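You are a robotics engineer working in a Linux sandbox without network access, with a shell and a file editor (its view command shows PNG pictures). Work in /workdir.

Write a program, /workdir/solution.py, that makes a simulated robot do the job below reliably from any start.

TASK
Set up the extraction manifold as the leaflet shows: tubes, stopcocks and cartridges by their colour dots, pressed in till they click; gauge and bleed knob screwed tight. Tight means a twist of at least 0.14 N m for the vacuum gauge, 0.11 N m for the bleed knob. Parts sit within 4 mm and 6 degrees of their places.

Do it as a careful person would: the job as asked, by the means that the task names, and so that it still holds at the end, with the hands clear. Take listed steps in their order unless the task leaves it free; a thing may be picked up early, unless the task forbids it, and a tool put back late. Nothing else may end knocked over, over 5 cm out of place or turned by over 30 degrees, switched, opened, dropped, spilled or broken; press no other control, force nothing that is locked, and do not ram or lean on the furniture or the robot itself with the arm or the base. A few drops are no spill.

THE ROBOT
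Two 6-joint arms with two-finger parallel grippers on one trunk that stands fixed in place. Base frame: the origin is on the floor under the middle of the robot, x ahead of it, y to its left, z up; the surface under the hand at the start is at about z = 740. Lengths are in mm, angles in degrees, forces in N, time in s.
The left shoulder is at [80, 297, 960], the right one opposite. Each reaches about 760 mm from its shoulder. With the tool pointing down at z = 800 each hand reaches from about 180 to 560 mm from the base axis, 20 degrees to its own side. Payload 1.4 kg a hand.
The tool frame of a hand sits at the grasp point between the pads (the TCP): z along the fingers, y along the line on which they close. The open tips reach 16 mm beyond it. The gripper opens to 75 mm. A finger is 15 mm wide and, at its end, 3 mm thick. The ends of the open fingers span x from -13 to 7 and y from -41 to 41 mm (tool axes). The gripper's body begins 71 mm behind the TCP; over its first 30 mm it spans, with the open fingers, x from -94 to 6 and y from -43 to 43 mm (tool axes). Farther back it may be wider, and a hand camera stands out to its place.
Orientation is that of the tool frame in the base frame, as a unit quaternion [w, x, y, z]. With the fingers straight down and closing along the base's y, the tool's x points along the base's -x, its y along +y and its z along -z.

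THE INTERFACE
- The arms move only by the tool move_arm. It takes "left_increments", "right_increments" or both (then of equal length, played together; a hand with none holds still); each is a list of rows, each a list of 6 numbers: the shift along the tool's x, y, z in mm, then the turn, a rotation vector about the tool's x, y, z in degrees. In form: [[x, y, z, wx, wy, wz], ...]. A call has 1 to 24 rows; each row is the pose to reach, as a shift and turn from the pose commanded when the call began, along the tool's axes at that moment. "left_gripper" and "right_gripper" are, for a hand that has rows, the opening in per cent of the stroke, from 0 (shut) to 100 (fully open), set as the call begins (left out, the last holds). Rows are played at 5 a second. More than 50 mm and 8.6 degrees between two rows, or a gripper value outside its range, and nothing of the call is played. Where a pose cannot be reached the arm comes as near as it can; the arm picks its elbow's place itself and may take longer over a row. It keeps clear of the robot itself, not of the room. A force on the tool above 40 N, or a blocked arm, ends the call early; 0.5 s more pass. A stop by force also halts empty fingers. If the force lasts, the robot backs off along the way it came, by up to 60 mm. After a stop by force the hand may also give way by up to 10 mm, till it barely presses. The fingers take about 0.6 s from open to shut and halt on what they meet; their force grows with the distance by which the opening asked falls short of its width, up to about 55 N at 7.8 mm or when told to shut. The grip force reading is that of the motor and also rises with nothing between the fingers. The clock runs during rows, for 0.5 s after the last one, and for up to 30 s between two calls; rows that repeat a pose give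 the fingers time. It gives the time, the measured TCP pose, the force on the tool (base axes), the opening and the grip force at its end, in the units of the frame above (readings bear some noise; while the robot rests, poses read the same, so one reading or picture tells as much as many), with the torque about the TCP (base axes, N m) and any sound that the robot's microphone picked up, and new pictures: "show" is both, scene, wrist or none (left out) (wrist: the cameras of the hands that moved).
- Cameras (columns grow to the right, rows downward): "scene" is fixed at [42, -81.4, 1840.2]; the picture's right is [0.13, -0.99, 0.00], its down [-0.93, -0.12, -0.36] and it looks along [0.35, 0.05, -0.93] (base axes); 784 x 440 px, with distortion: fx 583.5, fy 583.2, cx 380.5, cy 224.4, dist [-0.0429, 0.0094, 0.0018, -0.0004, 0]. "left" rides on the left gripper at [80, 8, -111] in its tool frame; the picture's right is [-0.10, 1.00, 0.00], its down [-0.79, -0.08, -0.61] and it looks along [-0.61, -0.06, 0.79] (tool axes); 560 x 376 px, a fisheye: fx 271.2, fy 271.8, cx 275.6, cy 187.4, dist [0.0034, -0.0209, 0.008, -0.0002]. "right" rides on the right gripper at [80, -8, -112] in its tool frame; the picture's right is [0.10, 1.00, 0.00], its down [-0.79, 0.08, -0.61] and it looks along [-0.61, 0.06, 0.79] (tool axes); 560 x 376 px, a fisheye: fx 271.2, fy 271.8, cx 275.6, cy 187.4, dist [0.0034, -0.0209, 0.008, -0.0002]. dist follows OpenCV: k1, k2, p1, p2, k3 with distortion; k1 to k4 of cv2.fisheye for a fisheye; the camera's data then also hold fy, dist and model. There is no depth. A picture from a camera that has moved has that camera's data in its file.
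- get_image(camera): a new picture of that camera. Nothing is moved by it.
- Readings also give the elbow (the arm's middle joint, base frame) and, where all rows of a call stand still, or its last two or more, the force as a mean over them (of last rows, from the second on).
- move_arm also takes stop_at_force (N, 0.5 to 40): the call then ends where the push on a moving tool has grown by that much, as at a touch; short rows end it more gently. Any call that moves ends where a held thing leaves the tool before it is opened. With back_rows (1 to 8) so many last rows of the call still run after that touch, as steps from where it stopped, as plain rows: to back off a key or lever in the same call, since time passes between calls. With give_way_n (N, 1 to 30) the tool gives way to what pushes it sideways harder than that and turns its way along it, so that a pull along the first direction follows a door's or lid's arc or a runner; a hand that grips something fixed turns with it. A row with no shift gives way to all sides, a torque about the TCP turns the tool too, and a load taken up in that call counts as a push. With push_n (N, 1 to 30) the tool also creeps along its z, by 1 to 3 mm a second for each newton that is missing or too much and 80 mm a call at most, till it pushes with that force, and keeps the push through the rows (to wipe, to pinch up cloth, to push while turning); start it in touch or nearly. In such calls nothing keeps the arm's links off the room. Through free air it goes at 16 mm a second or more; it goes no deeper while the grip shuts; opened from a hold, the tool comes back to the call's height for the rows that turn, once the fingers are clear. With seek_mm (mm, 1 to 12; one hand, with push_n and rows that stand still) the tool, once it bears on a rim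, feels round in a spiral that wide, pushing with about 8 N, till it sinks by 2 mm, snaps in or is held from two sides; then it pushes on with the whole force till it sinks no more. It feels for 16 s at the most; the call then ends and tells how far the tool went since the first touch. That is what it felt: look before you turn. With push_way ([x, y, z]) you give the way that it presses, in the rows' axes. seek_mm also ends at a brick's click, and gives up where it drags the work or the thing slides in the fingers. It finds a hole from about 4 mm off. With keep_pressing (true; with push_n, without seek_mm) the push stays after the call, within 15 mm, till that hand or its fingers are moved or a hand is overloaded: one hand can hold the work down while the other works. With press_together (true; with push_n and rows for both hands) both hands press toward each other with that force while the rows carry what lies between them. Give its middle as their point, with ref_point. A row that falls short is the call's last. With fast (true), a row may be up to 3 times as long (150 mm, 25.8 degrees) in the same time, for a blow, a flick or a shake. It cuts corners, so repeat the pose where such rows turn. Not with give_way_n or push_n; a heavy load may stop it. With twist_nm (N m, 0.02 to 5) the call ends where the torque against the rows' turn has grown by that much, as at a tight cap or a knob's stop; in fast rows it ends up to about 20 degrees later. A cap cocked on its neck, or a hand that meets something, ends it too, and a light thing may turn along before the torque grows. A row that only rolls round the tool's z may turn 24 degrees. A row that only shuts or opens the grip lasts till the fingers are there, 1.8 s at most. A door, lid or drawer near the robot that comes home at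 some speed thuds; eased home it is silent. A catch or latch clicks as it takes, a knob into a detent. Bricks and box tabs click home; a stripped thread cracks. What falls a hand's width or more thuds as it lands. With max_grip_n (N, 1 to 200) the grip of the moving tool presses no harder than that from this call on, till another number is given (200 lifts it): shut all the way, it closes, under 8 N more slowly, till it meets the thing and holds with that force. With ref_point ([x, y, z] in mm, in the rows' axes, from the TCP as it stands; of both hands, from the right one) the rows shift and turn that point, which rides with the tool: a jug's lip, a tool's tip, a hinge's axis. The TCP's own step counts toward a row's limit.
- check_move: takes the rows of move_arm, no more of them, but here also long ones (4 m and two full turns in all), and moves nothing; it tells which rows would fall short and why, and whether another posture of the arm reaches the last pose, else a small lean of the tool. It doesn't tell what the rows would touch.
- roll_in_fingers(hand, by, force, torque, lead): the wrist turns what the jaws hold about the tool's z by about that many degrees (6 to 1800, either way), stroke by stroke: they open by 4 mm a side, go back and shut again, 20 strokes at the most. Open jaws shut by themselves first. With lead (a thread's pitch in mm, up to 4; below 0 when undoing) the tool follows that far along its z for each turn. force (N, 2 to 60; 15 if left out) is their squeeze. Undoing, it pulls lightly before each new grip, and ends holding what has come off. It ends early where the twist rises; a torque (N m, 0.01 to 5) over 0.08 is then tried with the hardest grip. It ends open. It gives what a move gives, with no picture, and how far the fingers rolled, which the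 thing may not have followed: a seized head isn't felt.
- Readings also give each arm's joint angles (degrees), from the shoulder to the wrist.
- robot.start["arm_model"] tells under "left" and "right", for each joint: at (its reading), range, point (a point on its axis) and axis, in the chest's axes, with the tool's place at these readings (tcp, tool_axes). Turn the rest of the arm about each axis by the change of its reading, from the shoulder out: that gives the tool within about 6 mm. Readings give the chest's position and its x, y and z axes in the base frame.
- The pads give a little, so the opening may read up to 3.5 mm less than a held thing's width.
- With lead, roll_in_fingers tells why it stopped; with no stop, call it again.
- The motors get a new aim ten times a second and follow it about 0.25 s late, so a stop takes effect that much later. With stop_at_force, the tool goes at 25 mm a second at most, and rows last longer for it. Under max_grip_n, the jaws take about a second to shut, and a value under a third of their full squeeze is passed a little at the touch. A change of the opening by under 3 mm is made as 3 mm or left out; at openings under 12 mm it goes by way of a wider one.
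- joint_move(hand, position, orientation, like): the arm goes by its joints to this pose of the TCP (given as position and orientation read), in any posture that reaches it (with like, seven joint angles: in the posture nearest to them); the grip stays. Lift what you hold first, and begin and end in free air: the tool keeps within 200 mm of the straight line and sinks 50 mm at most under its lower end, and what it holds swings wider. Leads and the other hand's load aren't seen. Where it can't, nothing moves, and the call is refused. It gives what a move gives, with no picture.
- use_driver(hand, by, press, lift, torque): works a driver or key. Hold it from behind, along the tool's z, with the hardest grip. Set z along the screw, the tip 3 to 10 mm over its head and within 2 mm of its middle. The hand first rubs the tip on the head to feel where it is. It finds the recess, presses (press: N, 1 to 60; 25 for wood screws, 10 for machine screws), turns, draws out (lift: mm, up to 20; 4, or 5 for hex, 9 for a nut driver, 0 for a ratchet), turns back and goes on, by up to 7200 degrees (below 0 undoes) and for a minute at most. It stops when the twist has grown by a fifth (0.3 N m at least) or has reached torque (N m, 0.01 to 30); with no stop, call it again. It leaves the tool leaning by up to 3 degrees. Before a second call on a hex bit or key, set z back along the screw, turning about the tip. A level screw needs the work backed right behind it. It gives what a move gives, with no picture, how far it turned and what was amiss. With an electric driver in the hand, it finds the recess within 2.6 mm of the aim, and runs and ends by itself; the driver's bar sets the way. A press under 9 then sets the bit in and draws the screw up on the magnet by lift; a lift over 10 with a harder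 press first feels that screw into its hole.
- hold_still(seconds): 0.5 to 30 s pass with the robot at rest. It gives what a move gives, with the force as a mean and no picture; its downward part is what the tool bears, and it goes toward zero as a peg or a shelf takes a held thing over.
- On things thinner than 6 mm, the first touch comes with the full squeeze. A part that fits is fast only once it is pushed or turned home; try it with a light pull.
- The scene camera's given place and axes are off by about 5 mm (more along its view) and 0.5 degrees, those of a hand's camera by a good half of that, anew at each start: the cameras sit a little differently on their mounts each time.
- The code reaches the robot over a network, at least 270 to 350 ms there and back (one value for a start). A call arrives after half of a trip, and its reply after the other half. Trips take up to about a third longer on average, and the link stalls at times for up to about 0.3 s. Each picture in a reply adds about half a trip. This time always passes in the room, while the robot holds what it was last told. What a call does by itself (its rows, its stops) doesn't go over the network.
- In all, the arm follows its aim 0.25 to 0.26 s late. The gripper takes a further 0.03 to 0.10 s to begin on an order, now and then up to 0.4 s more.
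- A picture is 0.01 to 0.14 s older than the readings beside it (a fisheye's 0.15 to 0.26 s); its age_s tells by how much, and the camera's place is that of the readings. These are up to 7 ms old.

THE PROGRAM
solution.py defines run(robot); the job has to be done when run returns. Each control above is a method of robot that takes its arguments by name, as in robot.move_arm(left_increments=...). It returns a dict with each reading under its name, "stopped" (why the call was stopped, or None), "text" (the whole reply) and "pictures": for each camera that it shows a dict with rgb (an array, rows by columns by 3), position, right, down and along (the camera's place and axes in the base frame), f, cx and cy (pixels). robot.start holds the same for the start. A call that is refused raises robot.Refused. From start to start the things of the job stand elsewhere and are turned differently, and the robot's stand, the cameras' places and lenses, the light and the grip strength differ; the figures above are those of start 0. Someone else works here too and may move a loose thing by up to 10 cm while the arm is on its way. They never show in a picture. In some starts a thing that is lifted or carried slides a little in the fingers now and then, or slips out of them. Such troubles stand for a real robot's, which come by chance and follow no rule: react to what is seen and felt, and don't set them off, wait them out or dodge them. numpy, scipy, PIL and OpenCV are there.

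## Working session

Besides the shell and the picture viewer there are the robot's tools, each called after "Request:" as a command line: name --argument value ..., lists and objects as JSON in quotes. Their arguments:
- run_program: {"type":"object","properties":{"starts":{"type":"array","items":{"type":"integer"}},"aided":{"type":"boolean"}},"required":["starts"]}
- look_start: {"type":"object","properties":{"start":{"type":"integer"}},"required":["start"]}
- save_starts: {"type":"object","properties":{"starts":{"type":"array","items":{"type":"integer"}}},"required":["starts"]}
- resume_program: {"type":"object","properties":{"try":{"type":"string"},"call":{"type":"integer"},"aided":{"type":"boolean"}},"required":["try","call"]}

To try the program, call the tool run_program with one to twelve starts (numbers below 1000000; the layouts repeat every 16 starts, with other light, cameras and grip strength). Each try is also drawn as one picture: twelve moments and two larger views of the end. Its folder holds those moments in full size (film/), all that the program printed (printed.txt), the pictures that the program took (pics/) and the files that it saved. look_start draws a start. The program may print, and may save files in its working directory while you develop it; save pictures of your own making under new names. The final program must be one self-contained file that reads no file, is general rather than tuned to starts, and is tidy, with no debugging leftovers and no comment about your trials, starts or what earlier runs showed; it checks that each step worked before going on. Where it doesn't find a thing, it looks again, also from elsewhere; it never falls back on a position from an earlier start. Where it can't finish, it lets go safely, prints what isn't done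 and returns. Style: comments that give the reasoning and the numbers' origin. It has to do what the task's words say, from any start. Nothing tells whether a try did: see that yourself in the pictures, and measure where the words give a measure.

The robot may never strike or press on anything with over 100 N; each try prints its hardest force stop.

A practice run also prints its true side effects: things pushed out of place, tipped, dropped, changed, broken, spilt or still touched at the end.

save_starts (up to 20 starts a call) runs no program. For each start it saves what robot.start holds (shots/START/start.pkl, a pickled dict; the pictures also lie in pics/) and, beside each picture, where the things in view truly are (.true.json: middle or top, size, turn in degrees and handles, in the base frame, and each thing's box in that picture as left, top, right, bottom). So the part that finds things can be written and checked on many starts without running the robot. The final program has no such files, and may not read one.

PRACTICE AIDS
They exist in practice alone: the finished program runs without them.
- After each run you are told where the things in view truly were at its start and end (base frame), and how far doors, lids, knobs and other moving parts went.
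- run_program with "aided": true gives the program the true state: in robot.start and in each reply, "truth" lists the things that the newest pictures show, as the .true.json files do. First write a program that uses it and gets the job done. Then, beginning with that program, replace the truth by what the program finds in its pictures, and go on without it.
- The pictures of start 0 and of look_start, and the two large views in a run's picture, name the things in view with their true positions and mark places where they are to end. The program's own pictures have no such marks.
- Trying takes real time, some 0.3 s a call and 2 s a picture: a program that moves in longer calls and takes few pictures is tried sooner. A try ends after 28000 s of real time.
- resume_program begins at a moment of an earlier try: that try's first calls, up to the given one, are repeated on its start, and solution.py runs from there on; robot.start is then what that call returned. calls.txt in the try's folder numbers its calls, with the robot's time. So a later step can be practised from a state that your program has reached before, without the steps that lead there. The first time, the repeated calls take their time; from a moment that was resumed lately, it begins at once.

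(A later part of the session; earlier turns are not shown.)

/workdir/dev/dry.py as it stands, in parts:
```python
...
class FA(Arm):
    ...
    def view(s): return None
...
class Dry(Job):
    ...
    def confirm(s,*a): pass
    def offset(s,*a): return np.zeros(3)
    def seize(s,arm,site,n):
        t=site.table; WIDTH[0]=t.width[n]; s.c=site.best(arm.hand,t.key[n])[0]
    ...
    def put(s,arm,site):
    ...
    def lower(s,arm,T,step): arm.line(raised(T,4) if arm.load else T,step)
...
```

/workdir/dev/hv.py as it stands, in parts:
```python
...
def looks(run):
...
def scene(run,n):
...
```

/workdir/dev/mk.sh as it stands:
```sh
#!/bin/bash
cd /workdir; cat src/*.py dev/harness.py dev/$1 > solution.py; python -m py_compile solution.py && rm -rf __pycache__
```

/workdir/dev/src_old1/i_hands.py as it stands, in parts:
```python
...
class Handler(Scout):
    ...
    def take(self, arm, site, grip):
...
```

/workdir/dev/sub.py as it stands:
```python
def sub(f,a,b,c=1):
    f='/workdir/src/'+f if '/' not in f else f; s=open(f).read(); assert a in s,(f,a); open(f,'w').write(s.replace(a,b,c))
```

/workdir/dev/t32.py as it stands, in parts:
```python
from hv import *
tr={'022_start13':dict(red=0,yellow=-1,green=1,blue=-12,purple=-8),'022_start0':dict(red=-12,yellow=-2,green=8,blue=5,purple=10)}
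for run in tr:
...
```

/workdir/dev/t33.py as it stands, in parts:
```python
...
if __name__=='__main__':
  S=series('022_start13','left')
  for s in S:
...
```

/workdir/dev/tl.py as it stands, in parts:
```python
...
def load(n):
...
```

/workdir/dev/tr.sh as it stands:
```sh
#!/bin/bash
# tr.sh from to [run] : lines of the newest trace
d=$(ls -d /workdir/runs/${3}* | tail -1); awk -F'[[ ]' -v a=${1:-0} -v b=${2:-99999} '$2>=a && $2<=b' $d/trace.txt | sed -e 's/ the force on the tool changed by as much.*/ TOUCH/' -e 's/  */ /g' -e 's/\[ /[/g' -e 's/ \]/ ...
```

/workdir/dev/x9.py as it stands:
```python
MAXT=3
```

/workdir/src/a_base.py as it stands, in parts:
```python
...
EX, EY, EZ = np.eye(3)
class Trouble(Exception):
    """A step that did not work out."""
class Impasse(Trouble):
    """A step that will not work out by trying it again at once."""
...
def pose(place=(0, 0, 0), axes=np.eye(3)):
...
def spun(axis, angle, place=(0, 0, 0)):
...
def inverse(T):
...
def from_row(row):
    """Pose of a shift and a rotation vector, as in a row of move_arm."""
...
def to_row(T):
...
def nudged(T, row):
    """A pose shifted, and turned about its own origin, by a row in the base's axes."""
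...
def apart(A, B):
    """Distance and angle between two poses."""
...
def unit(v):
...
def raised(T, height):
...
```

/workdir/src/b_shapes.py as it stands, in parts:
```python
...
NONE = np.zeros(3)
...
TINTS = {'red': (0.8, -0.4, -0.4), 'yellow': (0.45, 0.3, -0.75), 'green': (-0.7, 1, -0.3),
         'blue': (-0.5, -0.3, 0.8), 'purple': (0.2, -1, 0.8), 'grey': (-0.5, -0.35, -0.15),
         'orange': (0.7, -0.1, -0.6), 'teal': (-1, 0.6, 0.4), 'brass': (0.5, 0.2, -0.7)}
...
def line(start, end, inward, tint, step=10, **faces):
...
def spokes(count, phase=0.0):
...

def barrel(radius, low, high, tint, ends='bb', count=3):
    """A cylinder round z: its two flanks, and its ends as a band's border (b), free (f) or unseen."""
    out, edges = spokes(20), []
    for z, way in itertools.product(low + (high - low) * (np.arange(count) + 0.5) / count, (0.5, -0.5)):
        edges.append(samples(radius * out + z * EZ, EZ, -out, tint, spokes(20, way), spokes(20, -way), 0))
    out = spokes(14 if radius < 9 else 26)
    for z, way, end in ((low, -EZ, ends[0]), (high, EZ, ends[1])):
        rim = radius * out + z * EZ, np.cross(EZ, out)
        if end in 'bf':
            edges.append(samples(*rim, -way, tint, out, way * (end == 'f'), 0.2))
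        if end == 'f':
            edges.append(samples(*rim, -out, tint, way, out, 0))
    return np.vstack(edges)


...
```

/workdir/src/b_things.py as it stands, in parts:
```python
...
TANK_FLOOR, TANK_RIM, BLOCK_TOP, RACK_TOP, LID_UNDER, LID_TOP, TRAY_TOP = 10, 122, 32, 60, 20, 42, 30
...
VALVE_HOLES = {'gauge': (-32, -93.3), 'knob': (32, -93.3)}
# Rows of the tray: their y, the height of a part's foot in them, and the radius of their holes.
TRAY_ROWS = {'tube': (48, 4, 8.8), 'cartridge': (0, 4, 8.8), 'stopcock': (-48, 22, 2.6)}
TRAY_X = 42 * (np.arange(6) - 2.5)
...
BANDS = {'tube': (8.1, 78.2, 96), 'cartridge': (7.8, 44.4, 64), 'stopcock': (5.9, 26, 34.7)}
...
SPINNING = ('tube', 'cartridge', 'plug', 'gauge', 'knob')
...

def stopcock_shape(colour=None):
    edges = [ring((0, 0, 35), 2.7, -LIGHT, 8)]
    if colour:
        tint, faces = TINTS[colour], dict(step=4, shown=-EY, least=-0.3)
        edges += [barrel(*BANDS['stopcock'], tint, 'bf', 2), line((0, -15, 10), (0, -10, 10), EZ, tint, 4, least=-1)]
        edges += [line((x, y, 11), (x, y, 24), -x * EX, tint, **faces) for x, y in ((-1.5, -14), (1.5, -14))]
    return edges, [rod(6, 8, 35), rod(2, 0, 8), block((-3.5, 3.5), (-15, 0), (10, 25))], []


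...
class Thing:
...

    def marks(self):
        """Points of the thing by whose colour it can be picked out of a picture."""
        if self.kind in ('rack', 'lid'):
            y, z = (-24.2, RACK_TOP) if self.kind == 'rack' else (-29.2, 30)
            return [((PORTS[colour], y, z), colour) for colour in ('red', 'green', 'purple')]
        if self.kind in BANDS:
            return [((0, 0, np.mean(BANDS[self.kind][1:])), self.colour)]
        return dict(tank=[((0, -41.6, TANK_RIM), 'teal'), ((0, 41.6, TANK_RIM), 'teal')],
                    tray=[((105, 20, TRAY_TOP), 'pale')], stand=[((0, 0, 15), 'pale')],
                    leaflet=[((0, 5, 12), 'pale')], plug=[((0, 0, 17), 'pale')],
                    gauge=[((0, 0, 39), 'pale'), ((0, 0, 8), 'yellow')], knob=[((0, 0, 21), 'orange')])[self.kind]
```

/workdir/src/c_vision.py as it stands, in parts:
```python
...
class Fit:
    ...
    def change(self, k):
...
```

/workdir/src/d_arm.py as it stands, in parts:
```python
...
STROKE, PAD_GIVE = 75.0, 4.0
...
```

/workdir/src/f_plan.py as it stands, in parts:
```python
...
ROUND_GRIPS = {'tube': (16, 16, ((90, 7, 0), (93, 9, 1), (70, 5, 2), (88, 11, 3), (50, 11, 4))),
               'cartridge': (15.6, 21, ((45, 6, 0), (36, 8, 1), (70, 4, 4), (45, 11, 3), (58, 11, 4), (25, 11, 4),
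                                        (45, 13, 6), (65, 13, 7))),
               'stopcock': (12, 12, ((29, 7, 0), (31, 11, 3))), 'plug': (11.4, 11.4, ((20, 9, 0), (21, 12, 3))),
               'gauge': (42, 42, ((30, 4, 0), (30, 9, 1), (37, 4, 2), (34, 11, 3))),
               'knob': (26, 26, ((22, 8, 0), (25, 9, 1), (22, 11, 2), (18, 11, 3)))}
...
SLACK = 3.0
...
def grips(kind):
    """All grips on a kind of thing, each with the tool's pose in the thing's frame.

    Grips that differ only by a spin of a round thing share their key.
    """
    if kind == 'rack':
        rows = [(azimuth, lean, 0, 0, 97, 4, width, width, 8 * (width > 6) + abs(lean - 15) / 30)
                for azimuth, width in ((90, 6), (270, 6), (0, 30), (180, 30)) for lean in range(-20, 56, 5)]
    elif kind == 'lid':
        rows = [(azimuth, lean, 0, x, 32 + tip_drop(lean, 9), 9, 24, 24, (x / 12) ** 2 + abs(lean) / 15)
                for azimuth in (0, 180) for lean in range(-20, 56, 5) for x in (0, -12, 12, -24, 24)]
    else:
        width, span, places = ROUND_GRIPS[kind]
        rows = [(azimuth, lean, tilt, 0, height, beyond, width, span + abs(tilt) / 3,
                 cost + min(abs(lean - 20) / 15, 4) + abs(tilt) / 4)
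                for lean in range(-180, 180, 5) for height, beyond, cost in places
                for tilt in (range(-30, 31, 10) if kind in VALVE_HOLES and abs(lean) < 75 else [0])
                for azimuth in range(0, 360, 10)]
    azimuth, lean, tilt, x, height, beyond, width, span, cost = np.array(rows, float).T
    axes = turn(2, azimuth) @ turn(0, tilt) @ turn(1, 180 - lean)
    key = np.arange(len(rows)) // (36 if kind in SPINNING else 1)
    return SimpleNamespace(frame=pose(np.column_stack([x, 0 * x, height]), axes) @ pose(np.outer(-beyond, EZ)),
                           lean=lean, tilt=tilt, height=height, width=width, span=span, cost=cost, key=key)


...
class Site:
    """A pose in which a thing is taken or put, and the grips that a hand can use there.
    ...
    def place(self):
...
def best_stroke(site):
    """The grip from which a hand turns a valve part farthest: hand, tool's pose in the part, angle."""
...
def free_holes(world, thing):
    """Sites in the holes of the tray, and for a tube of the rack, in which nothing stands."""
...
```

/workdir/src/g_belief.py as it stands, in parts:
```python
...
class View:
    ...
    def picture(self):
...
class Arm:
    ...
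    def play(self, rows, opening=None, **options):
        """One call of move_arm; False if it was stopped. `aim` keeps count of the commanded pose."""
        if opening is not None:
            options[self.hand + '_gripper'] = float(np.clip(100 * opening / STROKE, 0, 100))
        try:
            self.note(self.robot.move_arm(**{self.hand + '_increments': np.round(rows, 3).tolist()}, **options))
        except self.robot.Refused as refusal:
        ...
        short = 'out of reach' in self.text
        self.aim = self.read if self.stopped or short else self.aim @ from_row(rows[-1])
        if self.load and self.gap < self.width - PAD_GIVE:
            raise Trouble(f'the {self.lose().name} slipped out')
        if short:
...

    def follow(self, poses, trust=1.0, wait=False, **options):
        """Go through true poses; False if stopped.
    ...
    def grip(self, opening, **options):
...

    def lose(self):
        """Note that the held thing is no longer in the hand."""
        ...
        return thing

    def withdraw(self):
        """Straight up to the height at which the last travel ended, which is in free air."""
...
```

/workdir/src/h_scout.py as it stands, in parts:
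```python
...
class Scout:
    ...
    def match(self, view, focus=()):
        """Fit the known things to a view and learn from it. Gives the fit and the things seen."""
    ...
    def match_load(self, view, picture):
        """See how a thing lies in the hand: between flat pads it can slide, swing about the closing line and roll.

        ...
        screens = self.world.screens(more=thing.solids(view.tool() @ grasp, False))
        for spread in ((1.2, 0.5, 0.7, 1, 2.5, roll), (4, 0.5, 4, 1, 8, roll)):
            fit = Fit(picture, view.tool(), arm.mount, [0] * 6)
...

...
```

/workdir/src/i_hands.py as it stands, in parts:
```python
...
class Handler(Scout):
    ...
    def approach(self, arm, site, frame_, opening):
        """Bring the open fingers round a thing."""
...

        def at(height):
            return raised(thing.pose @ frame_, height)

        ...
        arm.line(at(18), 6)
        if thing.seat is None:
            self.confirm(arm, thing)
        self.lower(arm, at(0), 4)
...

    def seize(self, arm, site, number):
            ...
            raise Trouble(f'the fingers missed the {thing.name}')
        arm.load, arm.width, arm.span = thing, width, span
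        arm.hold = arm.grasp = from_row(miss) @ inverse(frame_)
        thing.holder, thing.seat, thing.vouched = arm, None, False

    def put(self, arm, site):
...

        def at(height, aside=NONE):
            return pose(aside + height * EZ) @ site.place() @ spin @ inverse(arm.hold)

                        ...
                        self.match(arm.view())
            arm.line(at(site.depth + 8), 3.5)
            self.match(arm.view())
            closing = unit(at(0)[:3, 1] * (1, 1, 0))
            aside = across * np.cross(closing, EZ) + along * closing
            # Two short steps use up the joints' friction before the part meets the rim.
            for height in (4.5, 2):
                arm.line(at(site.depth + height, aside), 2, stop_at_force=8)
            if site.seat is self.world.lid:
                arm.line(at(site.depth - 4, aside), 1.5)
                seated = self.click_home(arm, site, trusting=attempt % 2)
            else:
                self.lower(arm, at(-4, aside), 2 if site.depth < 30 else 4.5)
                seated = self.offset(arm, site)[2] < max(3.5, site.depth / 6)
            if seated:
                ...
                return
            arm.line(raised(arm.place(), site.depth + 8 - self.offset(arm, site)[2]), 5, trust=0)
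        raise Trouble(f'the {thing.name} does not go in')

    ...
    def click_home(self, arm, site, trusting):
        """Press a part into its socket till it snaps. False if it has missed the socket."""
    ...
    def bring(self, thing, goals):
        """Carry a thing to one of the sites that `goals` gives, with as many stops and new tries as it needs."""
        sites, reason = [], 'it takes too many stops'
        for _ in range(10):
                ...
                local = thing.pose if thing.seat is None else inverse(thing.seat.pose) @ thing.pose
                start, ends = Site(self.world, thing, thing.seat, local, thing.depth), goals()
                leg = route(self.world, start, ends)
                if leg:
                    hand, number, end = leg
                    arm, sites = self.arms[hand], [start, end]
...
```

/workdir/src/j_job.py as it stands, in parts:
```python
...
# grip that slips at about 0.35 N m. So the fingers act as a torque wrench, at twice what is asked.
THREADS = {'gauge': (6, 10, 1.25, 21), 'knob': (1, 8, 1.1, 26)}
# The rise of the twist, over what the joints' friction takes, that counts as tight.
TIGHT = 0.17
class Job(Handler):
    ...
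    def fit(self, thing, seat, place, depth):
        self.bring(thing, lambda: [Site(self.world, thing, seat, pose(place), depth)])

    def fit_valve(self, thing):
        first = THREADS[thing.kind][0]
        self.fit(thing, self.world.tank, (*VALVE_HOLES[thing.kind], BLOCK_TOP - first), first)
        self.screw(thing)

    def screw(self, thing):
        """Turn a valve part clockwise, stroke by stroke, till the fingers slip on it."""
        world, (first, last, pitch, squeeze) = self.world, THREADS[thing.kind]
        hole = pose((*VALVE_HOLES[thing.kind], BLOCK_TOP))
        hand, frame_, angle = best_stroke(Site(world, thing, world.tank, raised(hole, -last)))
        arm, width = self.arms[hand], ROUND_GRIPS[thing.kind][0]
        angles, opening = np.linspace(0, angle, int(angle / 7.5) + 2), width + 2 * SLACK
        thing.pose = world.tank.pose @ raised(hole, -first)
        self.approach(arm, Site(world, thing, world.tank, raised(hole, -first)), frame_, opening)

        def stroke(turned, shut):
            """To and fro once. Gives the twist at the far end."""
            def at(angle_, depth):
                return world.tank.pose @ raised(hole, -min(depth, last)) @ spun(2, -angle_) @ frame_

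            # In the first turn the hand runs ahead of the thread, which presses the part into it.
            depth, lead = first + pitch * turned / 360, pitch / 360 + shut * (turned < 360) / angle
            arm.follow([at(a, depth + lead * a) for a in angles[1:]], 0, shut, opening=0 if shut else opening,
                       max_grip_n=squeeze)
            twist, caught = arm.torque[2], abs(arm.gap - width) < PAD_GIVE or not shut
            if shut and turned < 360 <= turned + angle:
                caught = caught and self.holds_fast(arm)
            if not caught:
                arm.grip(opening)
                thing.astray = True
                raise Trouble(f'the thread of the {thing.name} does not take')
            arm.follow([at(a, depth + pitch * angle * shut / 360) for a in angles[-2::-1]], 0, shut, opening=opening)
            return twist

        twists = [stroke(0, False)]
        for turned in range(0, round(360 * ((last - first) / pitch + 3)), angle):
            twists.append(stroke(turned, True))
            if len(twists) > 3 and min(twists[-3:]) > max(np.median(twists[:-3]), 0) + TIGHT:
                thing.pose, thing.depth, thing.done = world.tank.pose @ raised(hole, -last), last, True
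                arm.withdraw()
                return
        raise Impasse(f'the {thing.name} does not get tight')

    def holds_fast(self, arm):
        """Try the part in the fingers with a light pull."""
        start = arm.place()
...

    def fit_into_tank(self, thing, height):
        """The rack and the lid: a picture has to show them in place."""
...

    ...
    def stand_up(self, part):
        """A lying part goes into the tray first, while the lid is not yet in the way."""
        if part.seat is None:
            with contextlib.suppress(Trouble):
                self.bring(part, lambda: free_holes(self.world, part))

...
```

View /workdir/v/a.png

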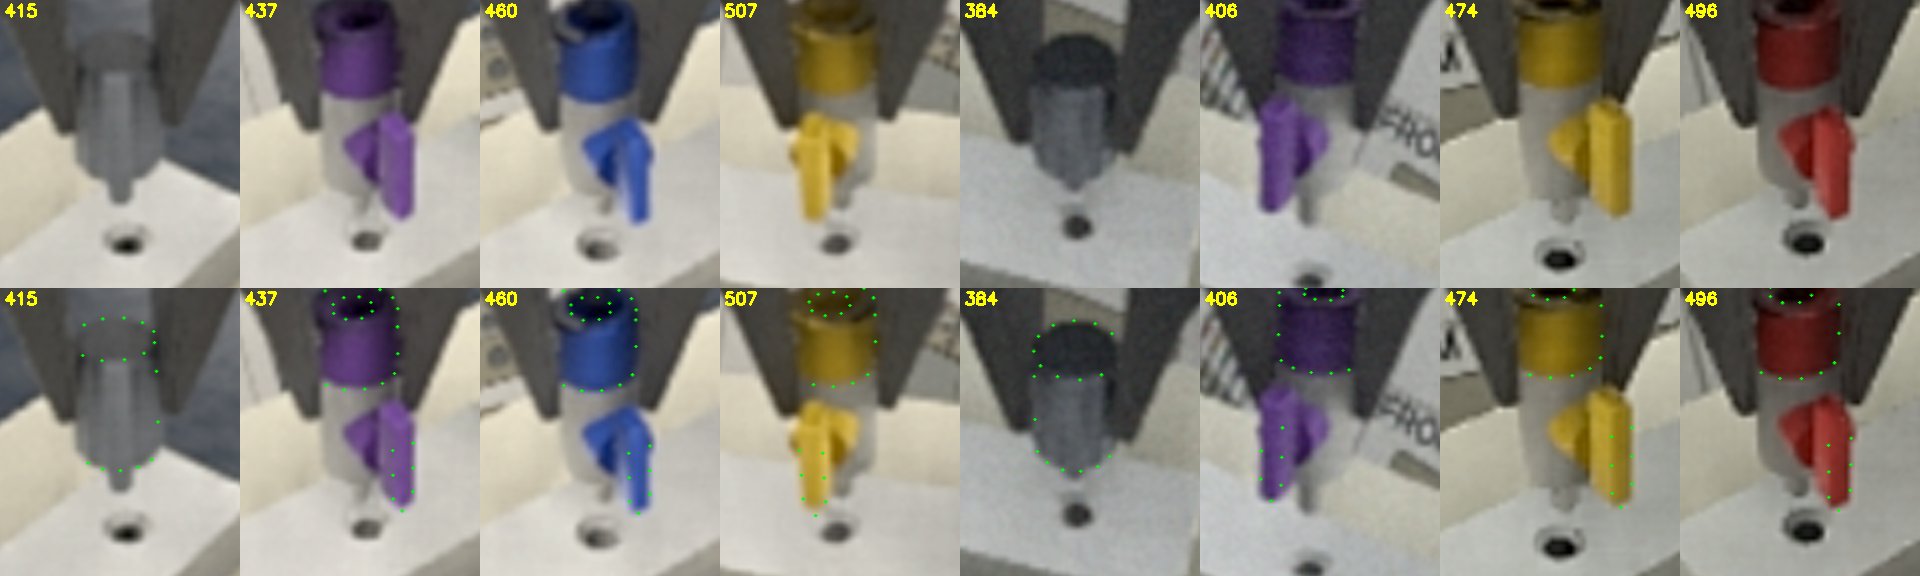

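```bash
cd /workdir/dev; python - <<'E'
from sub import sub
sub('b_shapes.py','''def barrel(''','''def posts(x, y, low, high, tint, centre):
    """The upright edges of a box, where they are its outline."""
    half, centre = np.array([x, y, 0.0]), np.array([*centre, 0.0])
    return np.vstack([line(centre + half * (out + side) + low * EZ, centre + half * (out + side) + high * EZ,
                           -half * (out + side), tint, 2, shown=out, turned=side, least=0)
                      for way in (1, -1) for out, side in zip(spokes(4), spokes(4, way))])


def barrel(''')
sub('b_things.py','''        tint, faces = TINTS[colour], dict(step=4, shown=-EY, least=-0.3)
        edges += [barrel(*BANDS['stopcock'], tint, 'bf', 2), line((0, -15, 10), (0, -10, 10), EZ, tint, 4, least=-1)]
        edges += [line((x, y, 11), (x, y, 24), -x * EX, tint, **faces) for x, y in ((-1.5, -14), (1.5, -14))]
''','''        edges += [barrel(*BANDS['stopcock'], TINTS[colour], 'bf', 2), posts(LV[0], LV[1], 10, 26, TINTS[colour], (0, LV[2]))]
''')
sub('b_things.py','def stopcock_shape','LV=[1.5,2,-12.5]\ndef stopcock_shape')
E
cat > t35.py <<'E'
from hv import *
import lib
tr={'022_start13':dict(red=0,yellow=-1,green=1,blue=-12,purple=-8),'022_start0':dict(red=-12,yellow=-2,green=8,blue=5,purple=10)}
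for lv in [(1.5,2,-12.5),(1.5,2,-12),(1.5,1.5,-12),(1.5,2.5,-12),(1.25,2,-12),(1.5,2,-11.5),(1.5,2,-13)]:
  lib.LV[:]=lv; E=[];C=[];M=[]
  for run in tr:
    for n,r in looks(run).items():
        if r['load'] and 'stopcock' in r['load']:
            job,v=scene(run,n); f=job.match_load(v,v.picture())
            if f: E.append(f.change(1)[5]-tr[run][r['load'].split()[0]]); C.append(f.last['count']); m=f.last['misses'][np.abs(f.last['misses'])<1.5]; M.append(m.std())
  print(lv,np.array(E),np.std(E).round(2),sum(C),np.mean(M).round(3))
E
OMP_NUM_THREADS=1 python t35.py; for r in 13 0; do grep -E "max_grip_n': 2[16], 'open': 0.0|>> screw" ../runs/022_start$r/trace.txt | sed -E 's/.*T \[ *[-0-9]+ +[-0-9]+ +([-0-9]+)\].*/\1/' | tr '\n' ' '; echo; done; W=200 ./tr.sh 78 104 022_start13
```

```text
(1.5, 2, -12.5) [-2.  -2.  -0.1  0.  -1.4 -1.8  4.   2.8 -0.2 -0.4  0.4  0.5 -1.1 -1.3  1.2  0.7 -2.3 -1.7 -1.6 -1.1] 1.61 441 0.512
(1.5, 2, -12) [-0.7 -0.9  1.   1.2 -0.8 -1.   3.5  2.   0.1 -0.2 -0.4 -0.7 -2.5 -2.7 -0.  -0.8 -0.7 -0.5 -0.6 -0.3] 1.36 447 0.507
(1.5, 1.5, -12) [ 0.7  0.4  1.9  2.6 -0.7 -0.9  3.   1.8  0.6 -0.2 -1.3 -1.4 -2.8 -2.9 -1.  -1.9 -0.1  0.2  0.1  0.5] 1.58 443 0.511
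(1.5, 2.5, -12) [-1.8 -2.2 -0.1 -0.  -0.7 -1.3  3.6  2.6 -0.3 -0.4  0.2  0.2 -2.1 -2.4  1.4  0.3 -1.6 -1.1 -1.5 -1.1] 1.52 436 0.53
(1.25, 2, -12) [ 0.5  0.2  1.8  2.4 -0.6 -0.7  2.8  1.5  0.9  0.3 -1.4 -1.4 -2.9 -3.  -0.8 -1.5  0.1  0.4  0.   0.4] 1.51 436 0.5
(1.5, 2, -11.5) [ 0.7  0.4  2.2  2.5 -0.2 -0.3  2.5  1.9  0.6  0.  -1.5 -1.8 -4.  -4.2 -1.7 -2.5  1.1  1.3  0.4  0.8] 1.92 448 0.483
(1.5, 2, -13) [-2.9 -3.2 -1.1 -0.9 -2.5 -2.5  4.6  3.5 -0.5 -0.7  1.5  1.7  0.1  0.1  2.3  1.6 -3.5 -3.  -2.4 -2.1] 2.32 438 0.5
[86 303s] >> screw gauge 3 -4 6 8 3 1 7 7 4 5 6 33 21 29 30 25 [152 724s] >> screw knob 3 6 -1 2 3 2 1 3 -1 3 1 -1 2 2 -1 1 4 18 35 35 32 
[84 309s] >> screw gauge 1 1 2 3 6 5 2 6 4 1 47 42 52 [142 621s] >> screw knob 3 2 1 1 1 1 1 3 1 5 4 5 3 4 -1 44 32 53 
[78 277s] look l d [0.2 0.4 0.1 -0. -0. -0.] sp [0.8 1.1 0.4] tray:361/90 tank:71/93 stand:24/92 leaflet:32/91 HELD [0.4 -0.3 0.8 0.2 -1.5 -0.] 40 0.66
[79 281s] l 3 d [-0.7 -0.6 -3.7] err [0.2 0.3 0.2] 0.5 at [366.7 95.7 816.3] F [0.5 -1.2 -1.] T [0 1 -2] gap 40.7 {stop_at_force: 8}
[80 283s] l 2 d [0.1 -0.1 -3.] err [0.3 0.3 -0.3] 0.3 at [366.8 95.7 813.1] F [-0.7 -0.2 -0.1] T [3 -1 1] gap 40.7 {stop_at_force: 8}
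[81 288s] l 6 d [-0.5 -0.2 -5.] err [-0.2 0.2 6.6] 0.5 at [366.3 95.5 808.] F [-0.6 0.9 -2.1] T [-7 -13 -3] gap 40.7 {stop_at_force: 6} stopped in row 5 (left hand): TOUCH
[82 291s] l 4 d [0.1 0.1 -0.1] err [-0.1 0.3 6.5] 0.4 at [366.4 95.6 808.] F [-2.9 1.3 -0.6] T [-5 -24 1] gap 40.7 {stop_at_force: 11} stopped in row 3 (left hand): TOUCH
[82 291s] offset [-0.4 0.2 2.4]
[83 296s] l 7 d [-0.5 -0.2 -0.6] err [2.1 -1.5 1.7] 1.1 at [365.9 95.5 807.4] F [1.5 -1. 6.9] T [42 22 -2] gap 40.7 
[84 300s] l 2 d [0.2 -0.1 0.3] err [-0.3 -0.3 0.2] 0.3 at [366.1 95.3 807.7] F [0.6 -1. 6.5] T [18 20 -1] gap 40.7 
[84 300s] offset [-0.5 -0.2 2.2]
[84 300s] >> release off [-0.5 -0.2 2.2] tilt 0.2
[85 302s] l 1 d [0.7 0.1 -0.7] err [0.4 -0.2 -0.5] 0.3 at [366.8 95.4 807.] F [-0.2 -0.1 0.4] T [-3 0 0] gap 57.7 {open: 58.0}
[86 303s] l 4 d [-0.1 0.4 29.1] err [-0.1 0.1 -1.1] 0.1 at [366.7 95.5 836.3] F [0.7 0.8 -1.] T [3 -2 1] gap 57.7 
[86 303s] CHECKPOINT screw gauge
[86 303s] >> screw gauge
[87 306s] l 4 d [0.4 -0.4 33.7] err [0.5 -0.6 -1.] 0.1 at [367.2 94.9 870.3] F [0.1 -0.3 0.3] T [2 -1 -2] gap 57.7 
[88 310s] l 15 d [-0.9 -0.5 -35.2] err [-0.2 -1.1 1.5] 0.4 at [365.6 89.3 835.2] F [-0.9 0.7 -1.] T [-5 1 -1] gap 47.8 {open: 48.0}
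[89 311s] look l d [-0.5 0.5 -0. -0.2 -0.5 -0.3] sp [0.8 1. 0.8] tray:225/75 tank:38/95 leaflet:57/90
[90 314s] l 3 d [0.4 1.4 -13.8] err [-0.2 0.8 0.1] 0.5 at [365.6 91.3 821.7] F [-0.3 0. -0.3] T [1 -1 -2] gap 47.8 
[91 316s] l 5 d [0.5 -0.8 -17.9] err [0.3 0.1 0.1] 0.4 at [366. 90.5 803.7] F [-0.2 -0.1 1.2] T [-1 0 1] gap 47.8 {stop_at_force: 6}
[92 320s] l 14 d [-5.8 0.8 -0.6] err [-0.5 1.1 -0.6] 0.7 at [364.5 100.4 802.7] F [0.5 0.3 -0.1] T [0 2 4] gap 47.8 {max_grip_n: 21, open: 48.0}
[93 324s] l 14 d [6.8 -0.4 0.2] err [1.3 0.5 -0.4] 0.4 at [367. 90.9 803.4] F [-1.5 1. 1.2] T [0 1 -1] gap 47.8 {open: 48.0}
[94 332s] l 15 d [-6.1 2. -2.2] err [0.3 2.7 -1.7] 0.9 at [365.2 102. 800.7] F [-4.4 3.5 5.7] T [4 6 3] gap 41.0 {max_grip_n: 21, open: 0.0}
[95 337s] l 15 d [5.3 -1.4 2.6] err [0.5 1.1 0.4] 0.4 at [366.2 91.5 803.8] F [-0.6 -0.3 -0.4] T [-1 0 -1] gap 48.0 {open: 48.0}
[96 344s] l 15 d [-5.7 0.9 -2.5] err [-0.1 2.2 -1.2] 0.9 at [364.8 101.4 800.8] F [-1.5 3.2 6.9] T [-8 13 -4] gap 41.2 {max_grip_n: 21, open: 0.0}
[97 348s] l 15 d [6.8 -1. 1.] err [1.6 1. -0.8] 0.5 at [367.3 91.4 802.3] F [-0.8 0.8 -0.2] T [3 -3 -4] gap 48.2 {open: 48.0}
[98 355s] l 15 d [-6.7 1.2 -1.9] err [-0. 2.4 -1.8] 1.0 at [364.9 101.7 799.8] F [1.1 -0.4 0.2] T [-10 10 6] gap 41.3 {max_grip_n: 21, open: 0.0}
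[99 361s] l 15 d [5.8 -1.8 2.6] err [0.7 0.4 0.3] 0.3 at [366.4 90.8 802.9] F [-1.7 0.3 0.2] T [-4 -7 -6] gap 48.2 {open: 48.0}
[100 373s] l 15 d [-5.9 2.1 -2.4] err [-0.1 2.7 -1.2] 0.9 at [364.8 102. 800.1] F [-2.7 2. 2.2] T [-13 -6 8] gap 41.0 {max_grip_n: 21, open: 0.0}
[101 378s] l 7 d [0.4 0.5 0.4] err [0.3 0.4 -8.5] 0.0 at [365.2 102.5 800.5] F [-0.7 0.9 2.1] T [-4 8 -2] gap 40.9 {stop_at_force: 7} stopped in row 4 (left hand): TOUCH
[102 380s] l 1 d [-0.5 -0.9 -0.4] err [-0.1 -0.4 -0.] 0.2 at [364.7 101.6 800.1] F [-4.7 5.3 7.2] T [-11 2 0] gap 40.9 
[103 385s] l 15 d [5. -4.8 2.7] err [-0.3 -2.7 0.9] 0.9 at [365.4 87.8 803.3] F [-1.5 1.1 -0.9] T [0 1 0] gap 47.9 {open: 48.0}
[104 395s] l 15 d [-7. 6.1 -2.5] err [-2.2 3.6 -1.7] 1.4 at [362.7 102.8 800.2] F [-4.5 5.8 10.] T [-12 3 3] gap 41.0 {max_grip_n: 21, open: 0.0}
```

```bash
cd /workdir/dev; python - <<'E'
from sub import sub
sub('b_things.py','LV=[1.5,2,-12.5]\n','')
sub('b_things.py','posts(LV[0], LV[1], 10, 26, TINTS[colour], (0, LV[2]))','posts(1.5, 2, 10, 26, TINTS[colour], (0, -12))')
sub('f_plan.py','''        rows = [(azimuth, lean, tilt, 0, height, beyond, width, span + abs(tilt) / 3,
                 cost + min(abs(lean - 20) / 15, 4) + abs(tilt) / 4)
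                for lean in range(-180, 180, 5) for height, beyond, cost in places
                for tilt in (range(-30, 31, 10) if kind in VALVE_HOLES and abs(lean) < 75 else [0])
                for azimuth in range(0, 360, 10)]
''','''        # A stopcock has ten flats, and turns in the fingers unless two of them meet the pads.
        azimuths = range(0, 360, 9 if kind == 'stopcock' else 10)
        rows = [(azimuth, lean, tilt, 0, height, beyond, width, span + abs(tilt) / 3,
                 cost + min(abs(lean - 20) / 15, 4) + abs(tilt) / 4 + 3 * (kind == 'stopcock' and azimuth % 36 > 0))
                for lean in range(-180, 180, 5) for height, beyond, cost in places
                for tilt in (range(-30, 31, 10) if kind in VALVE_HOLES and abs(lean) < 75 else (0, -13, 13)[:1 + 2 * (beyond > 12)])
                for azimuth in azimuths]
''')
sub('f_plan.py','(45, 13, 6), (65, 13, 7)','(45, 13, 6), (68, 13, 7)')
sub('h_scout.py','''        for spread in ((1.2, 0.5, 0.7, 1, 2.5, roll), (4, 0.5, 4, 1, 8, roll)):''','''        # A thing that was gripped askew may or may not have squared itself to the pads.
        askew = 1 + 35 * abs(grasp[1, 2])
        for spread in ((1.2, 0.5, 0.7, askew, 2.5, roll), (4, 0.5, 4, askew, 8, roll)):''')
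sub('i_hands.py','''            arm.line(at(site.depth + 8), 3.5)
            self.match(arm.view())
            closing = unit(at(0)[:3, 1] * (1, 1, 0))
            aside = across * np.cross(closing, EZ) + along * closing
            # Two short steps use up the joints' friction before the part meets the rim.
            for height in (4.5, 2):
                arm.line(at(site.depth + height, aside), 2, stop_at_force=8)
            if site.seat is self.world.lid:
                arm.line(at(site.depth - 4, aside), 1.5)
                seated = self.click_home(arm, site, trusting=attempt % 2)
            else:
                self.lower(arm, at(-4, aside), 2 if site.depth < 30 else 4.5)
''','''            arm.line(at(site.depth + 12), 3.5)
            self.match(arm.view())
            closing = unit(at(0)[:3, 1] * (1, 1, 0))
            aside = across * np.cross(closing, EZ) + along * closing
            aim = pose(aside) @ at(0)
            # Near full stretch a small turn of the tool is a large one of the elbow, which overshoots.
            if site.seat is self.world.lid and apart(aim, arm.place())[1] < 2.5:
                aim = pose(aside - self.offset(arm, site)) @ arm.place()
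            # Short steps use up the joints' friction before the part meets the rim.
            for height in (5.5, 3, 2.5, 2):
                arm.line(raised(aim, site.depth + height), 2, stop_at_force=8)
                if height < 4 and np.hypot(*(self.offset(arm, site) - aside)[:2]) < 0.6:
                    break
            if site.seat is self.world.lid:
                arm.line(raised(aim, site.depth - 4), 1.5)
                seated = self.click_home(arm, site, trusting=attempt % 2)
            else:
                self.lower(arm, raised(aim, -4), 2 if site.depth < 30 else 4.5)
''')
sub('i_hands.py','''        def at(height, aside=NONE):
            return pose(aside + height * EZ) @ site.place() @ spin @ inverse(arm.hold)''','''        def at(height):
            return raised(site.place() @ spin @ inverse(arm.hold), height)''')
sub('i_hands.py','site.depth + 8 - self.offset','site.depth + 14 - self.offset')
# spin of round things
sub('b_things.py','''    def marks(self):''','''    def is_round(self):
        """Whether it stands so that turning it on the bench changes nothing."""
        return self.kind in SPINNING and abs(self.pose[2, 2]) > 0.9

    def marks(self):''')
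sub('g_belief.py','''            if thing.seat is None:
                self.world.put(thing, nudged(thing.pose, self.mean[self.slots[thing]]))''','''            if thing.seat is None:
                self.world.put(thing, nudged(thing.pose, self.mean[self.slots[thing]] * (1, 1, 1, 1, 1, not thing.is_round())))''')
sub('i_hands.py','''                start, ends = Site(self.world, thing, thing.seat, local, thing.depth), goals()
''','''                start, ends = Site(self.world, thing, thing.seat, local, thing.depth), goals()
                if not ends:
                    return
''')
sub('j_job.py','''        if part.seat is None:
            with contextlib.suppress(Trouble):
                self.bring(part, lambda: free_holes(self.world, part))''','''        with contextlib.suppress(Trouble):
            self.bring(part, lambda: [] if part.seat else free_holes(self.world, part))''')
sub('j_job.py','''        self.bring(thing, lambda: [Site(self.world, thing, seat, pose(place), depth)])''','''        def goals():
            there = thing.seat is seat and apart(thing.pose, seat.pose @ pose(place))[0] < 10
            return [] if there else [Site(self.world, thing, seat, pose(place), depth)]

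        self.bring(thing, goals)''')
sub('j_job.py',"'gauge': (6, 10, 1.25, 21)","'gauge': (5, 9, 1.25, 24)")
sub('j_job.py',"'knob': (1, 8, 1.1, 26)","'knob': (0.5, 7.5, 1.1, 26)")
sub('j_job.py','''            if len(twists) > 3 and min(twists[-3:]) > max(np.median(twists[:-3]), 0) + TIGHT:
                thing.pose, thing.depth, thing.done = world.tank.pose @ raised(hole, -last), last, True
                arm.withdraw()
                return
''','''            limit = np.clip(np.median(twists[:-3] or twists[:1]), 0, 0.08) + TIGHT
            if min(twists[-3:]) > limit:
                thing.pose, thing.depth, thing.done = world.tank.pose @ raised(hole, -last), last, True
                arm.withdraw()
                return
            # Past the thread's length, a weak twist means that the fingers slip too soon.
            if turned > 360 * (last - first) / pitch and twists[-1] <= limit:
                squeeze = min(1.1 * squeeze, 45)
''')
E
OMP_NUM_THREADS=1 python dry.py 5 2 & OMP_NUM_THREADS=1 python dry.py 6 9; wait
```

```text
6 gau:r-95h30>bench[280.  44.]^0 gau:l65h30 screw:r100@40 kno:l35h22 screw:r140@40 | rac:r15 | tub:r50 tub:r40 tub:l55 tub:r35 tub:r45 | car:l65h58>tray drag:rpinchx6L39t-12[-249.  -26.] lid:r0 | plu:r10 sto:r25 sto:r30 sto:r20 sto:r40 sto:r20 | car:l60h45 LIMIT-14 car:l55h45 LIMIT-3 car:l55h45 car:l45h45 LIMIT-2 car:l45h45 | [15s 357 calls 2338 rows]
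5 gau:l40h30 screw:r60@-30 kno:r35h22 screw:l40@0 | rac:r15 | tub:l30 tub:r60 tub:l35 tub:l20 tub:l15 | car:l110t13h45(15)>bench[250.  41.]^0 car:l65h58>tray lid:r0 | plu:l35 LIMIT-2 sto:l35 sto:l30 sto:l25 sto:l20 sto:l20 | car:l40h45 car:l35h45 car:l35h45 car:l35h45 car:l35h45 | [19s 353 calls 2419 rows]
9 gau:r30t10h30 screw:r100@40 kno:r45h22 screw:r140@40 | rac:r25 | tub:r40 tub:r40 tub:l50 tub:r20 tub:r35 | car:l60h45>tray drag:rhookx-0L35t0[-180.    9.] lid:r-20 | plu:r15 sto:r25 sto:r35 sto:r20 sto:l35 LIMIT-3 sto:l30 | car:l60h45 car:l55h45 car:l50h45 car:l40h45 LIMIT-9 car:l40h45 | [11s 332 calls 2163 rows]
2 gau:r35h30 screw:l90@40 kno:r-5h22 screw:r130@40 | rac:r20 | tub:l40 tub:r55 tub:l45 tub:l30 tub:l40 | car:l70h68(15)>tray lid:r30 | plu:r25 sto:r40 sto:l40 sto:r30 sto:l30 sto:l25 | car:l50h45 car:l45h45 car:l45h45 car:l40h45 car:l35h45 | [13s 336 calls 2248 rows]
```

```bash
cd /workdir/dev; python - <<'E'
from sub import sub
sub('j_job.py',"'gauge': (5, 9, 1.25, 24)","'gauge': (4.5, 8.5, 1.25, 24)")
sub('j_job.py',"'knob': (0.5, 7.5, 1.1, 26)","'knob': (0, 6.5, 1.1, 26)")
sub('j_job.py',"there = thing.seat is seat and apart","there = thing.seat is seat and not thing.astray and apart")
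sub('i_hands.py',"sites, reason = [], 'it takes too many stops'","sites, reason = goals(), 'it takes too many stops'")
sub('j_job.py','''        first = THREADS[thing.kind][0]
        self.fit(thing, self.world.tank, (*VALVE_HOLES[thing.kind], BLOCK_TOP - first), first)
        self.screw(thing)
''','''        tank, depth = self.world.tank, THREADS[thing.kind][0]
        place = *VALVE_HOLES[thing.kind], BLOCK_TOP - depth
        self.fit(thing, tank, place, depth)
        for _ in range(3):
            self.screw(thing)
            if thing.done:
                return
            self.put(thing.holder, Site(self.world, thing, tank, pose(place), depth))
        raise Trouble(f'the thread of the {thing.name} does not take')
''')
s=open('/workdir/src/j_job.py').read()
a=s.index('    def screw'); b=s.index('    def fit_into_tank')
s=s[:a]+'''    def screw(self, thing):
        """Turn a valve part clockwise, stroke by stroke, till the fingers slip on it.

        After the first turn it gets a light pull; if the thread has not taken, it stays in the hand.
        """
        world, (first, last, pitch, squeeze) = self.world, THREADS[thing.kind]
        hole = pose((*VALVE_HOLES[thing.kind], BLOCK_TOP))
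        hand, frame_, angle = best_stroke(Site(world, thing, world.tank, raised(hole, -last)))
        arm, width = self.arms[hand], ROUND_GRIPS[thing.kind][0]
        angles, opening = np.linspace(0, angle, int(angle / 7.5) + 2), width + 2 * SLACK
        thing.pose = world.tank.pose @ raised(hole, -first)
        self.approach(arm, Site(world, thing, world.tank, raised(hole, -first)), frame_, opening)

        def at(angle_, depth):
            return world.tank.pose @ raised(hole, -min(depth, last)) @ spun(2, -angle_) @ frame_

        twists = [0.0] * 3
        for turned in range(0, round(360 * ((last - first) / pitch + 4)), angle):
            # In the first turn the hand runs ahead of the thread, which presses the part into it.
            depth, lead = first + pitch * turned / 360, pitch / 360 + (turned < 360) / angle
            arm.follow([at(a, depth + lead * a) for a in angles[1:]], 0, True, opening=0, max_grip_n=squeeze)
            twists.append(arm.torque[2])
            if abs(arm.gap - width) > PAD_GIVE:
                arm.grip(opening)
                thing.astray = True
                raise Trouble(f'the {thing.name} is no longer in its hole')
            if turned < 360 <= turned + angle and not self.holds_fast(arm):
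                arm.take(thing, inverse(frame_), width, width)
                arm.withdraw()
                return
            arm.follow([at(a, depth + pitch * angle / 360) for a in angles[-2::-1]], 0, True, opening=opening)
            limit = np.clip(np.median(twists), 0, 0.08) + TIGHT
            if min(twists[-3:]) > limit:
                thing.pose, thing.depth, thing.done = world.tank.pose @ raised(hole, -last), last, True
                arm.withdraw()
                return
            # Past the thread's length, a weak twist means that the fingers slip too soon.
            if turned > 360 * (last - first) / pitch and twists[-1] <= limit:
                squeeze = min(1.1 * squeeze, 45)
        raise Impasse(f'the {thing.name} does not get tight')

    def holds_fast(self, arm):
        start = arm.place()
        arm.line(raised(start, 9), 1.5, stop_at_force=7)
        if (arm.place() - start)[2, 3] > 5.5:
            return False
        arm.line(start, 2, trust=0)
        return True

'''+s[b:]
open('/workdir/src/j_job.py','w').write(s)
sub('g_belief.py','''    def lose(self):''','''    def take(self, thing, hold, width, span):
        """Note that a thing is in the hand: its pose there, its width between the pads and at its widest."""
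        self.load, self.hold, self.grasp, self.width, self.span = thing, hold, hold, width, span
        thing.holder, thing.seat, thing.vouched = self, None, False

    def lose(self):''')
sub('i_hands.py','''        arm.load, arm.width, arm.span = thing, width, span
        arm.hold = arm.grasp = from_row(miss) @ inverse(frame_)
        thing.holder, thing.seat, thing.vouched = arm, None, False
''','''        arm.take(thing, from_row(miss) @ inverse(frame_), width, span)
''')
E
W=200 ./tr.sh 104 110 022_start13;  W=200 ./tr.sh 146 172 022_start13
```

```text
[104 395s] l 15 d [-7. 6.1 -2.5] err [-2.2 3.6 -1.7] 1.4 at [362.7 102.8 800.2] F [-4.5 5.8 10.] T [-12 3 3] gap 41.0 {max_grip_n: 21, open: 0.0}
[105 402s] l 15 d [7.5 -5.7 2.7] err [0.2 -2.3 1.5] 1.1 at [365.8 88.2 803.5] F [-0.3 1.1 0.8] T [1 -2 1] gap 48.0 {open: 48.0}
[106 416s] l 15 d [-7.5 5.4 -2.8] err [-2.2 3.3 -1.4] 1.1 at [362.7 102.5 800.2] F [-3.8 5.7 6.4] T [-12 9 1] gap 41.0 {max_grip_n: 21, open: 0.0}
[107 424s] l 15 d [7.7 -5.1 2.6] err [0.4 -2. 1.6] 0.8 at [366. 88.4 803.3] F [0.8 -0.1 -0.2] T [1 -6 -1] gap 48.0 {open: 48.0}
[108 436s] l 15 d [-7.7 5.2 -3.] err [-2.2 3.4 -1.5] 1.2 at [362.7 102.7 799.7] F [-1.8 4.3 5.] T [-26 16 7] gap 41.0 {max_grip_n: 21, open: 0.0}
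[109 444s] l 15 d [8.4 -5.5 2.] err [1.1 -2.3 1.] 1.1 at [366.7 88.2 802.3] F [-0.7 1.4 0.6] T [4 -2 -4] gap 47.9 {open: 48.0}
[110 455s] l 15 d [-8.4 5.4 -2.9] err [-2.2 3.3 -2.] 1.5 at [362.7 102.5 798.8] F [-4.9 5.9 7.2] T [-16 -1 7] gap 41.0 {max_grip_n: 21, open: 0.0}
[146 704s] r 3 d [-0.4 1.4 -4.4] err [0.2 0.7 0.1] 0.2 at [371.9 29. 807.6] F [0.5 0.1 -0.1] T [2 0 0] gap 24.4 {stop_at_force: 8}
[147 707s] r 2 d [0.7 -1.4 -2.2] err [0.9 -0.7 0.4] 0.3 at [372.5 27.6 805.4] F [-0.1 -0.5 -0.6] T [-1 1 0] gap 24.5 {stop_at_force: 8}
[148 711s] r 4 d [-0.3 0.2 -1.1] err [0.6 -0.6 6.2] 0.3 at [372.2 27.8 804.3] F [0.9 -0.7 1.1] T [3 12 3] gap 24.2 {stop_at_force: 6} stopped in row 3 (right hand): TOUCH
[148 711s] offset [0.7 -0.5 2.3]
[149 716s] r 7 d [0.1 -0.8 -0.7] err [4.5 3.8 3.8] 1.3 at [372.3 27. 803.6] F [1.4 0.5 5.1] T [-6 21 -6] gap 24.2 
[150 719s] r 2 d [0. 0.7 0.3] err [0.1 -0.1 0.3] 0.2 at [372.3 27.7 803.9] F [-0.7 -0.7 0.] T [8 -7 -5] gap 24.2 
[150 719s] offset [0.7 -0.6 1.9]
[150 719s] >> release off [0.7 -0.6 1.9] tilt 0.0
[151 722s] r 1 d [0. 0. 0.] err [0.1 -0.1 0.3] 0.2 at [372.3 27.7 803.9] F [0. -0.2 -0.6] T [0 0 0] gap 38.3 {open: 38.0}
[152 724s] r 4 d [-0.3 -0.3 26.8] err [-0.2 -0. -3.1] 0.1 at [372.1 27.6 830.8] F [0.6 -0.1 -0.4] T [0 1 0] gap 38.3 
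[152 724s] CHECKPOINT screw knob
[152 724s] >> screw knob
[153 728s] r 4 d [-0.9 0.4 33.2] err [-0.9 0.7 -1.6] 0.1 at [371.2 28.3 864.2] F [0.3 0.5 -1.5] T [0 -2 5] gap 38.3 
[154 733s] r 12 d [6.9 -3.4 -30.8] err [0.9 0.3 0.8] 0.1 at [375.4 25.9 834.4] F [-1.1 -0.8 0.9] T [-1 0 0] gap 32.3 {open: 32.0}
[155 734s] look r d [2. -2.3 0.3 -0.4 0.1 -0.2] sp [0.9 0.8 1.] tray:171/66 tank:42/86 leaflet:41/79
[156 736s] r 2 d [-1.8 0.1 -11.1] err [1.2 -0.3 0.4] 0.8 at [375.4 24.7 822.1] F [0.2 0.7 1.3] T [-2 2 2] gap 32.3 
[157 739s] r 5 d [-2. -0.3 -18.2] err [-0.8 -0.6 0.1] 0.2 at [373.3 24.4 803.8] F [0.3 0.5 0.2] T [-3 -1 0] gap 32.3 {stop_at_force: 6}
[158 745s] r 17 d [-3.9 10.9 -0.2] err [-1.6 0.1 0.2] 0.6 at [368.3 34.2 803.5] F [-1. -2.3 0.] T [-2 0 3] gap 32.3 {max_grip_n: 26, open: 32.0}
[159 751s] r 17 d [4. -10.5 -0.5] err [-0.8 -0.2 -0.5] 0.4 at [373.4 24.8 803.1] F [-1.6 -1.6 0.3] T [-3 2 -2] gap 32.3 {open: 32.0}
[160 764s] r 18 d [-5.1 8.3 0.4] err [-2.7 -2.1 1.1] 0.8 at [367.1 32. 803.5] F [-2.4 -3.2 1.9] T [12 -5 3] gap 25.0 {max_grip_n: 26, open: 0.0}
[161 773s] r 18 d [4.3 -8.3 0.2] err [-1.6 -0.2 0.4] 0.2 at [372.6 24.8 803.7] F [-0.8 -1.1 0.5] T [2 -3 -3] gap 32.0 {open: 32.0}
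[162 785s] r 18 d [-4. 7.7 0.2] err [-2.4 -2.8 1.9] 0.9 at [367.4 31.4 803.9] F [-2. -2.5 2.9] T [9 -5 6] gap 24.8 {max_grip_n: 26, open: 0.0}
[163 793s] r 18 d [4.1 -7.8 -1.5] err [-1.5 -0.3 -0.5] 0.4 at [372.7 24.7 802.4] F [-2.4 -1.8 0.4] T [-2 -1 -5] gap 31.8 {open: 32.0}
[164 806s] r 18 d [-3.2 7.4 0.6] err [-1.5 -3.2 1.4] 0.8 at [368.3 31. 803.] F [-2.4 -2.9 1.3] T [30 -19 -1] gap 25.0 {max_grip_n: 26, open: 0.0}
[165 812s] r 7 d [-1.7 2.1 1.3] err [-1.7 2.2 -7.7] 0.5 at [366.6 33.1 804.3] F [0.6 1.3 1.] T [2 10 3] gap 25.0 {stop_at_force: 7} stopped in row 7 (right hand): TOUCH
[166 815s] r 2 d [1.2 -1.6 -0.6] err [-0.5 0.5 0.7] 0.5 at [367.8 31.5 803.7] F [-1.1 -0.5 3.6] T [29 -6 -3] gap 25.0 
[167 823s] r 18 d [6.7 -5.4 0.4] err [1.5 2.1 1.6] 0.8 at [375.8 27.1 804.1] F [-1.3 -0.2 -0.9] T [-1 -6 -4] gap 32.0 {open: 32.0}
[168 834s] r 18 d [-5.6 5.2 0.8] err [-0.9 -2.8 2.6] 1.2 at [368.9 31.2 804.8] F [-3.2 -3.1 1.] T [3 4 2] gap 25.0 {max_grip_n: 26, open: 0.0}
[169 842s] r 18 d [6.7 -5.9 -2.] err [2.6 1.4 0.7] 0.6 at [376.9 26.4 802.9] F [-1.6 -1.2 1.1] T [-3 -3 2] gap 32.0 {open: 32.0}
[170 854s] r 18 d [-8. 6.9 -0.1] err [-2.2 -1.9 0.9] 0.8 at [367.6 32.3 802.7] F [-1. -4.1 0.3] T [22 12 3] gap 24.7 {max_grip_n: 26, open: 0.0}
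[171 862s] r 18 d [6.9 -6.4 0.7] err [1.5 1.9 1.7] 0.5 at [375.8 26.9 803.5] F [-2. -0.8 1.5] T [2 -1 -3] gap 31.7 {open: 32.0}
[172 874s] r 18 d [-5.8 5.1 0.2] err [-1.1 -3.2 2.2] 0.8 at [368.7 30.9 803.7] F [-1.8 -3.7 2.9] T [22 -5 2] gap 25.0 {max_grip_n: 26, open: 0.0}
```

```bash
cd /workdir/dev; python - <<'E'
from sub import sub
sub('g_belief.py','''        self.aim = self.read if self.stopped or short else self.aim @ from_row(rows[-1])
''','''        if short or self.stopped and 'stop_at_force' not in options:
            self.aim = self.read
        else:
            # A touch leaves the aim on the rows' line, as far as the tool got.
            way, got = rows[-1][:3], to_row(inverse(self.aim) @ self.read)[:3]
            self.aim = self.aim @ from_row(rows[-1] * (np.clip(way @ got / (way @ way + 1e-6), 0, 1) if self.stopped else 1))
''')
sub('j_job.py',"angles[1:]], 0, True, opening=0","angles[1:]], 0.5, True, opening=0")
sub('/workdir/dev/dry.py',"    def offset(s,*a): return np.zeros(3)\n","    def click_home(s,arm,site,trusting): arm.line(raised(arm.place(),-3)); arm.load.done=True; return True\n")
E
OMP_NUM_THREADS=1 python dry.py 9 ; echo "MAXT=7" > x9.py; ./mk.sh x9.py
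```

```text
9 gau:r30t10h30 screw:r100@40 kno:r45h22 screw:r140@40 | rac:r25 | tub:r40 tub:r40 tub:l50 tub:r20 tub:r35 | car:l60h45>tray drag:rhookx-0L35t0[-180.    9.] lid:r-20 | plu:r15 sto:r25 sto:r35 sto:r20 sto:l35 sto:l30 | car:l60h45 car:l55h45 car:l50h45 car:l40h45 car:l40h45 | [11s 349 calls 2152 rows]
```

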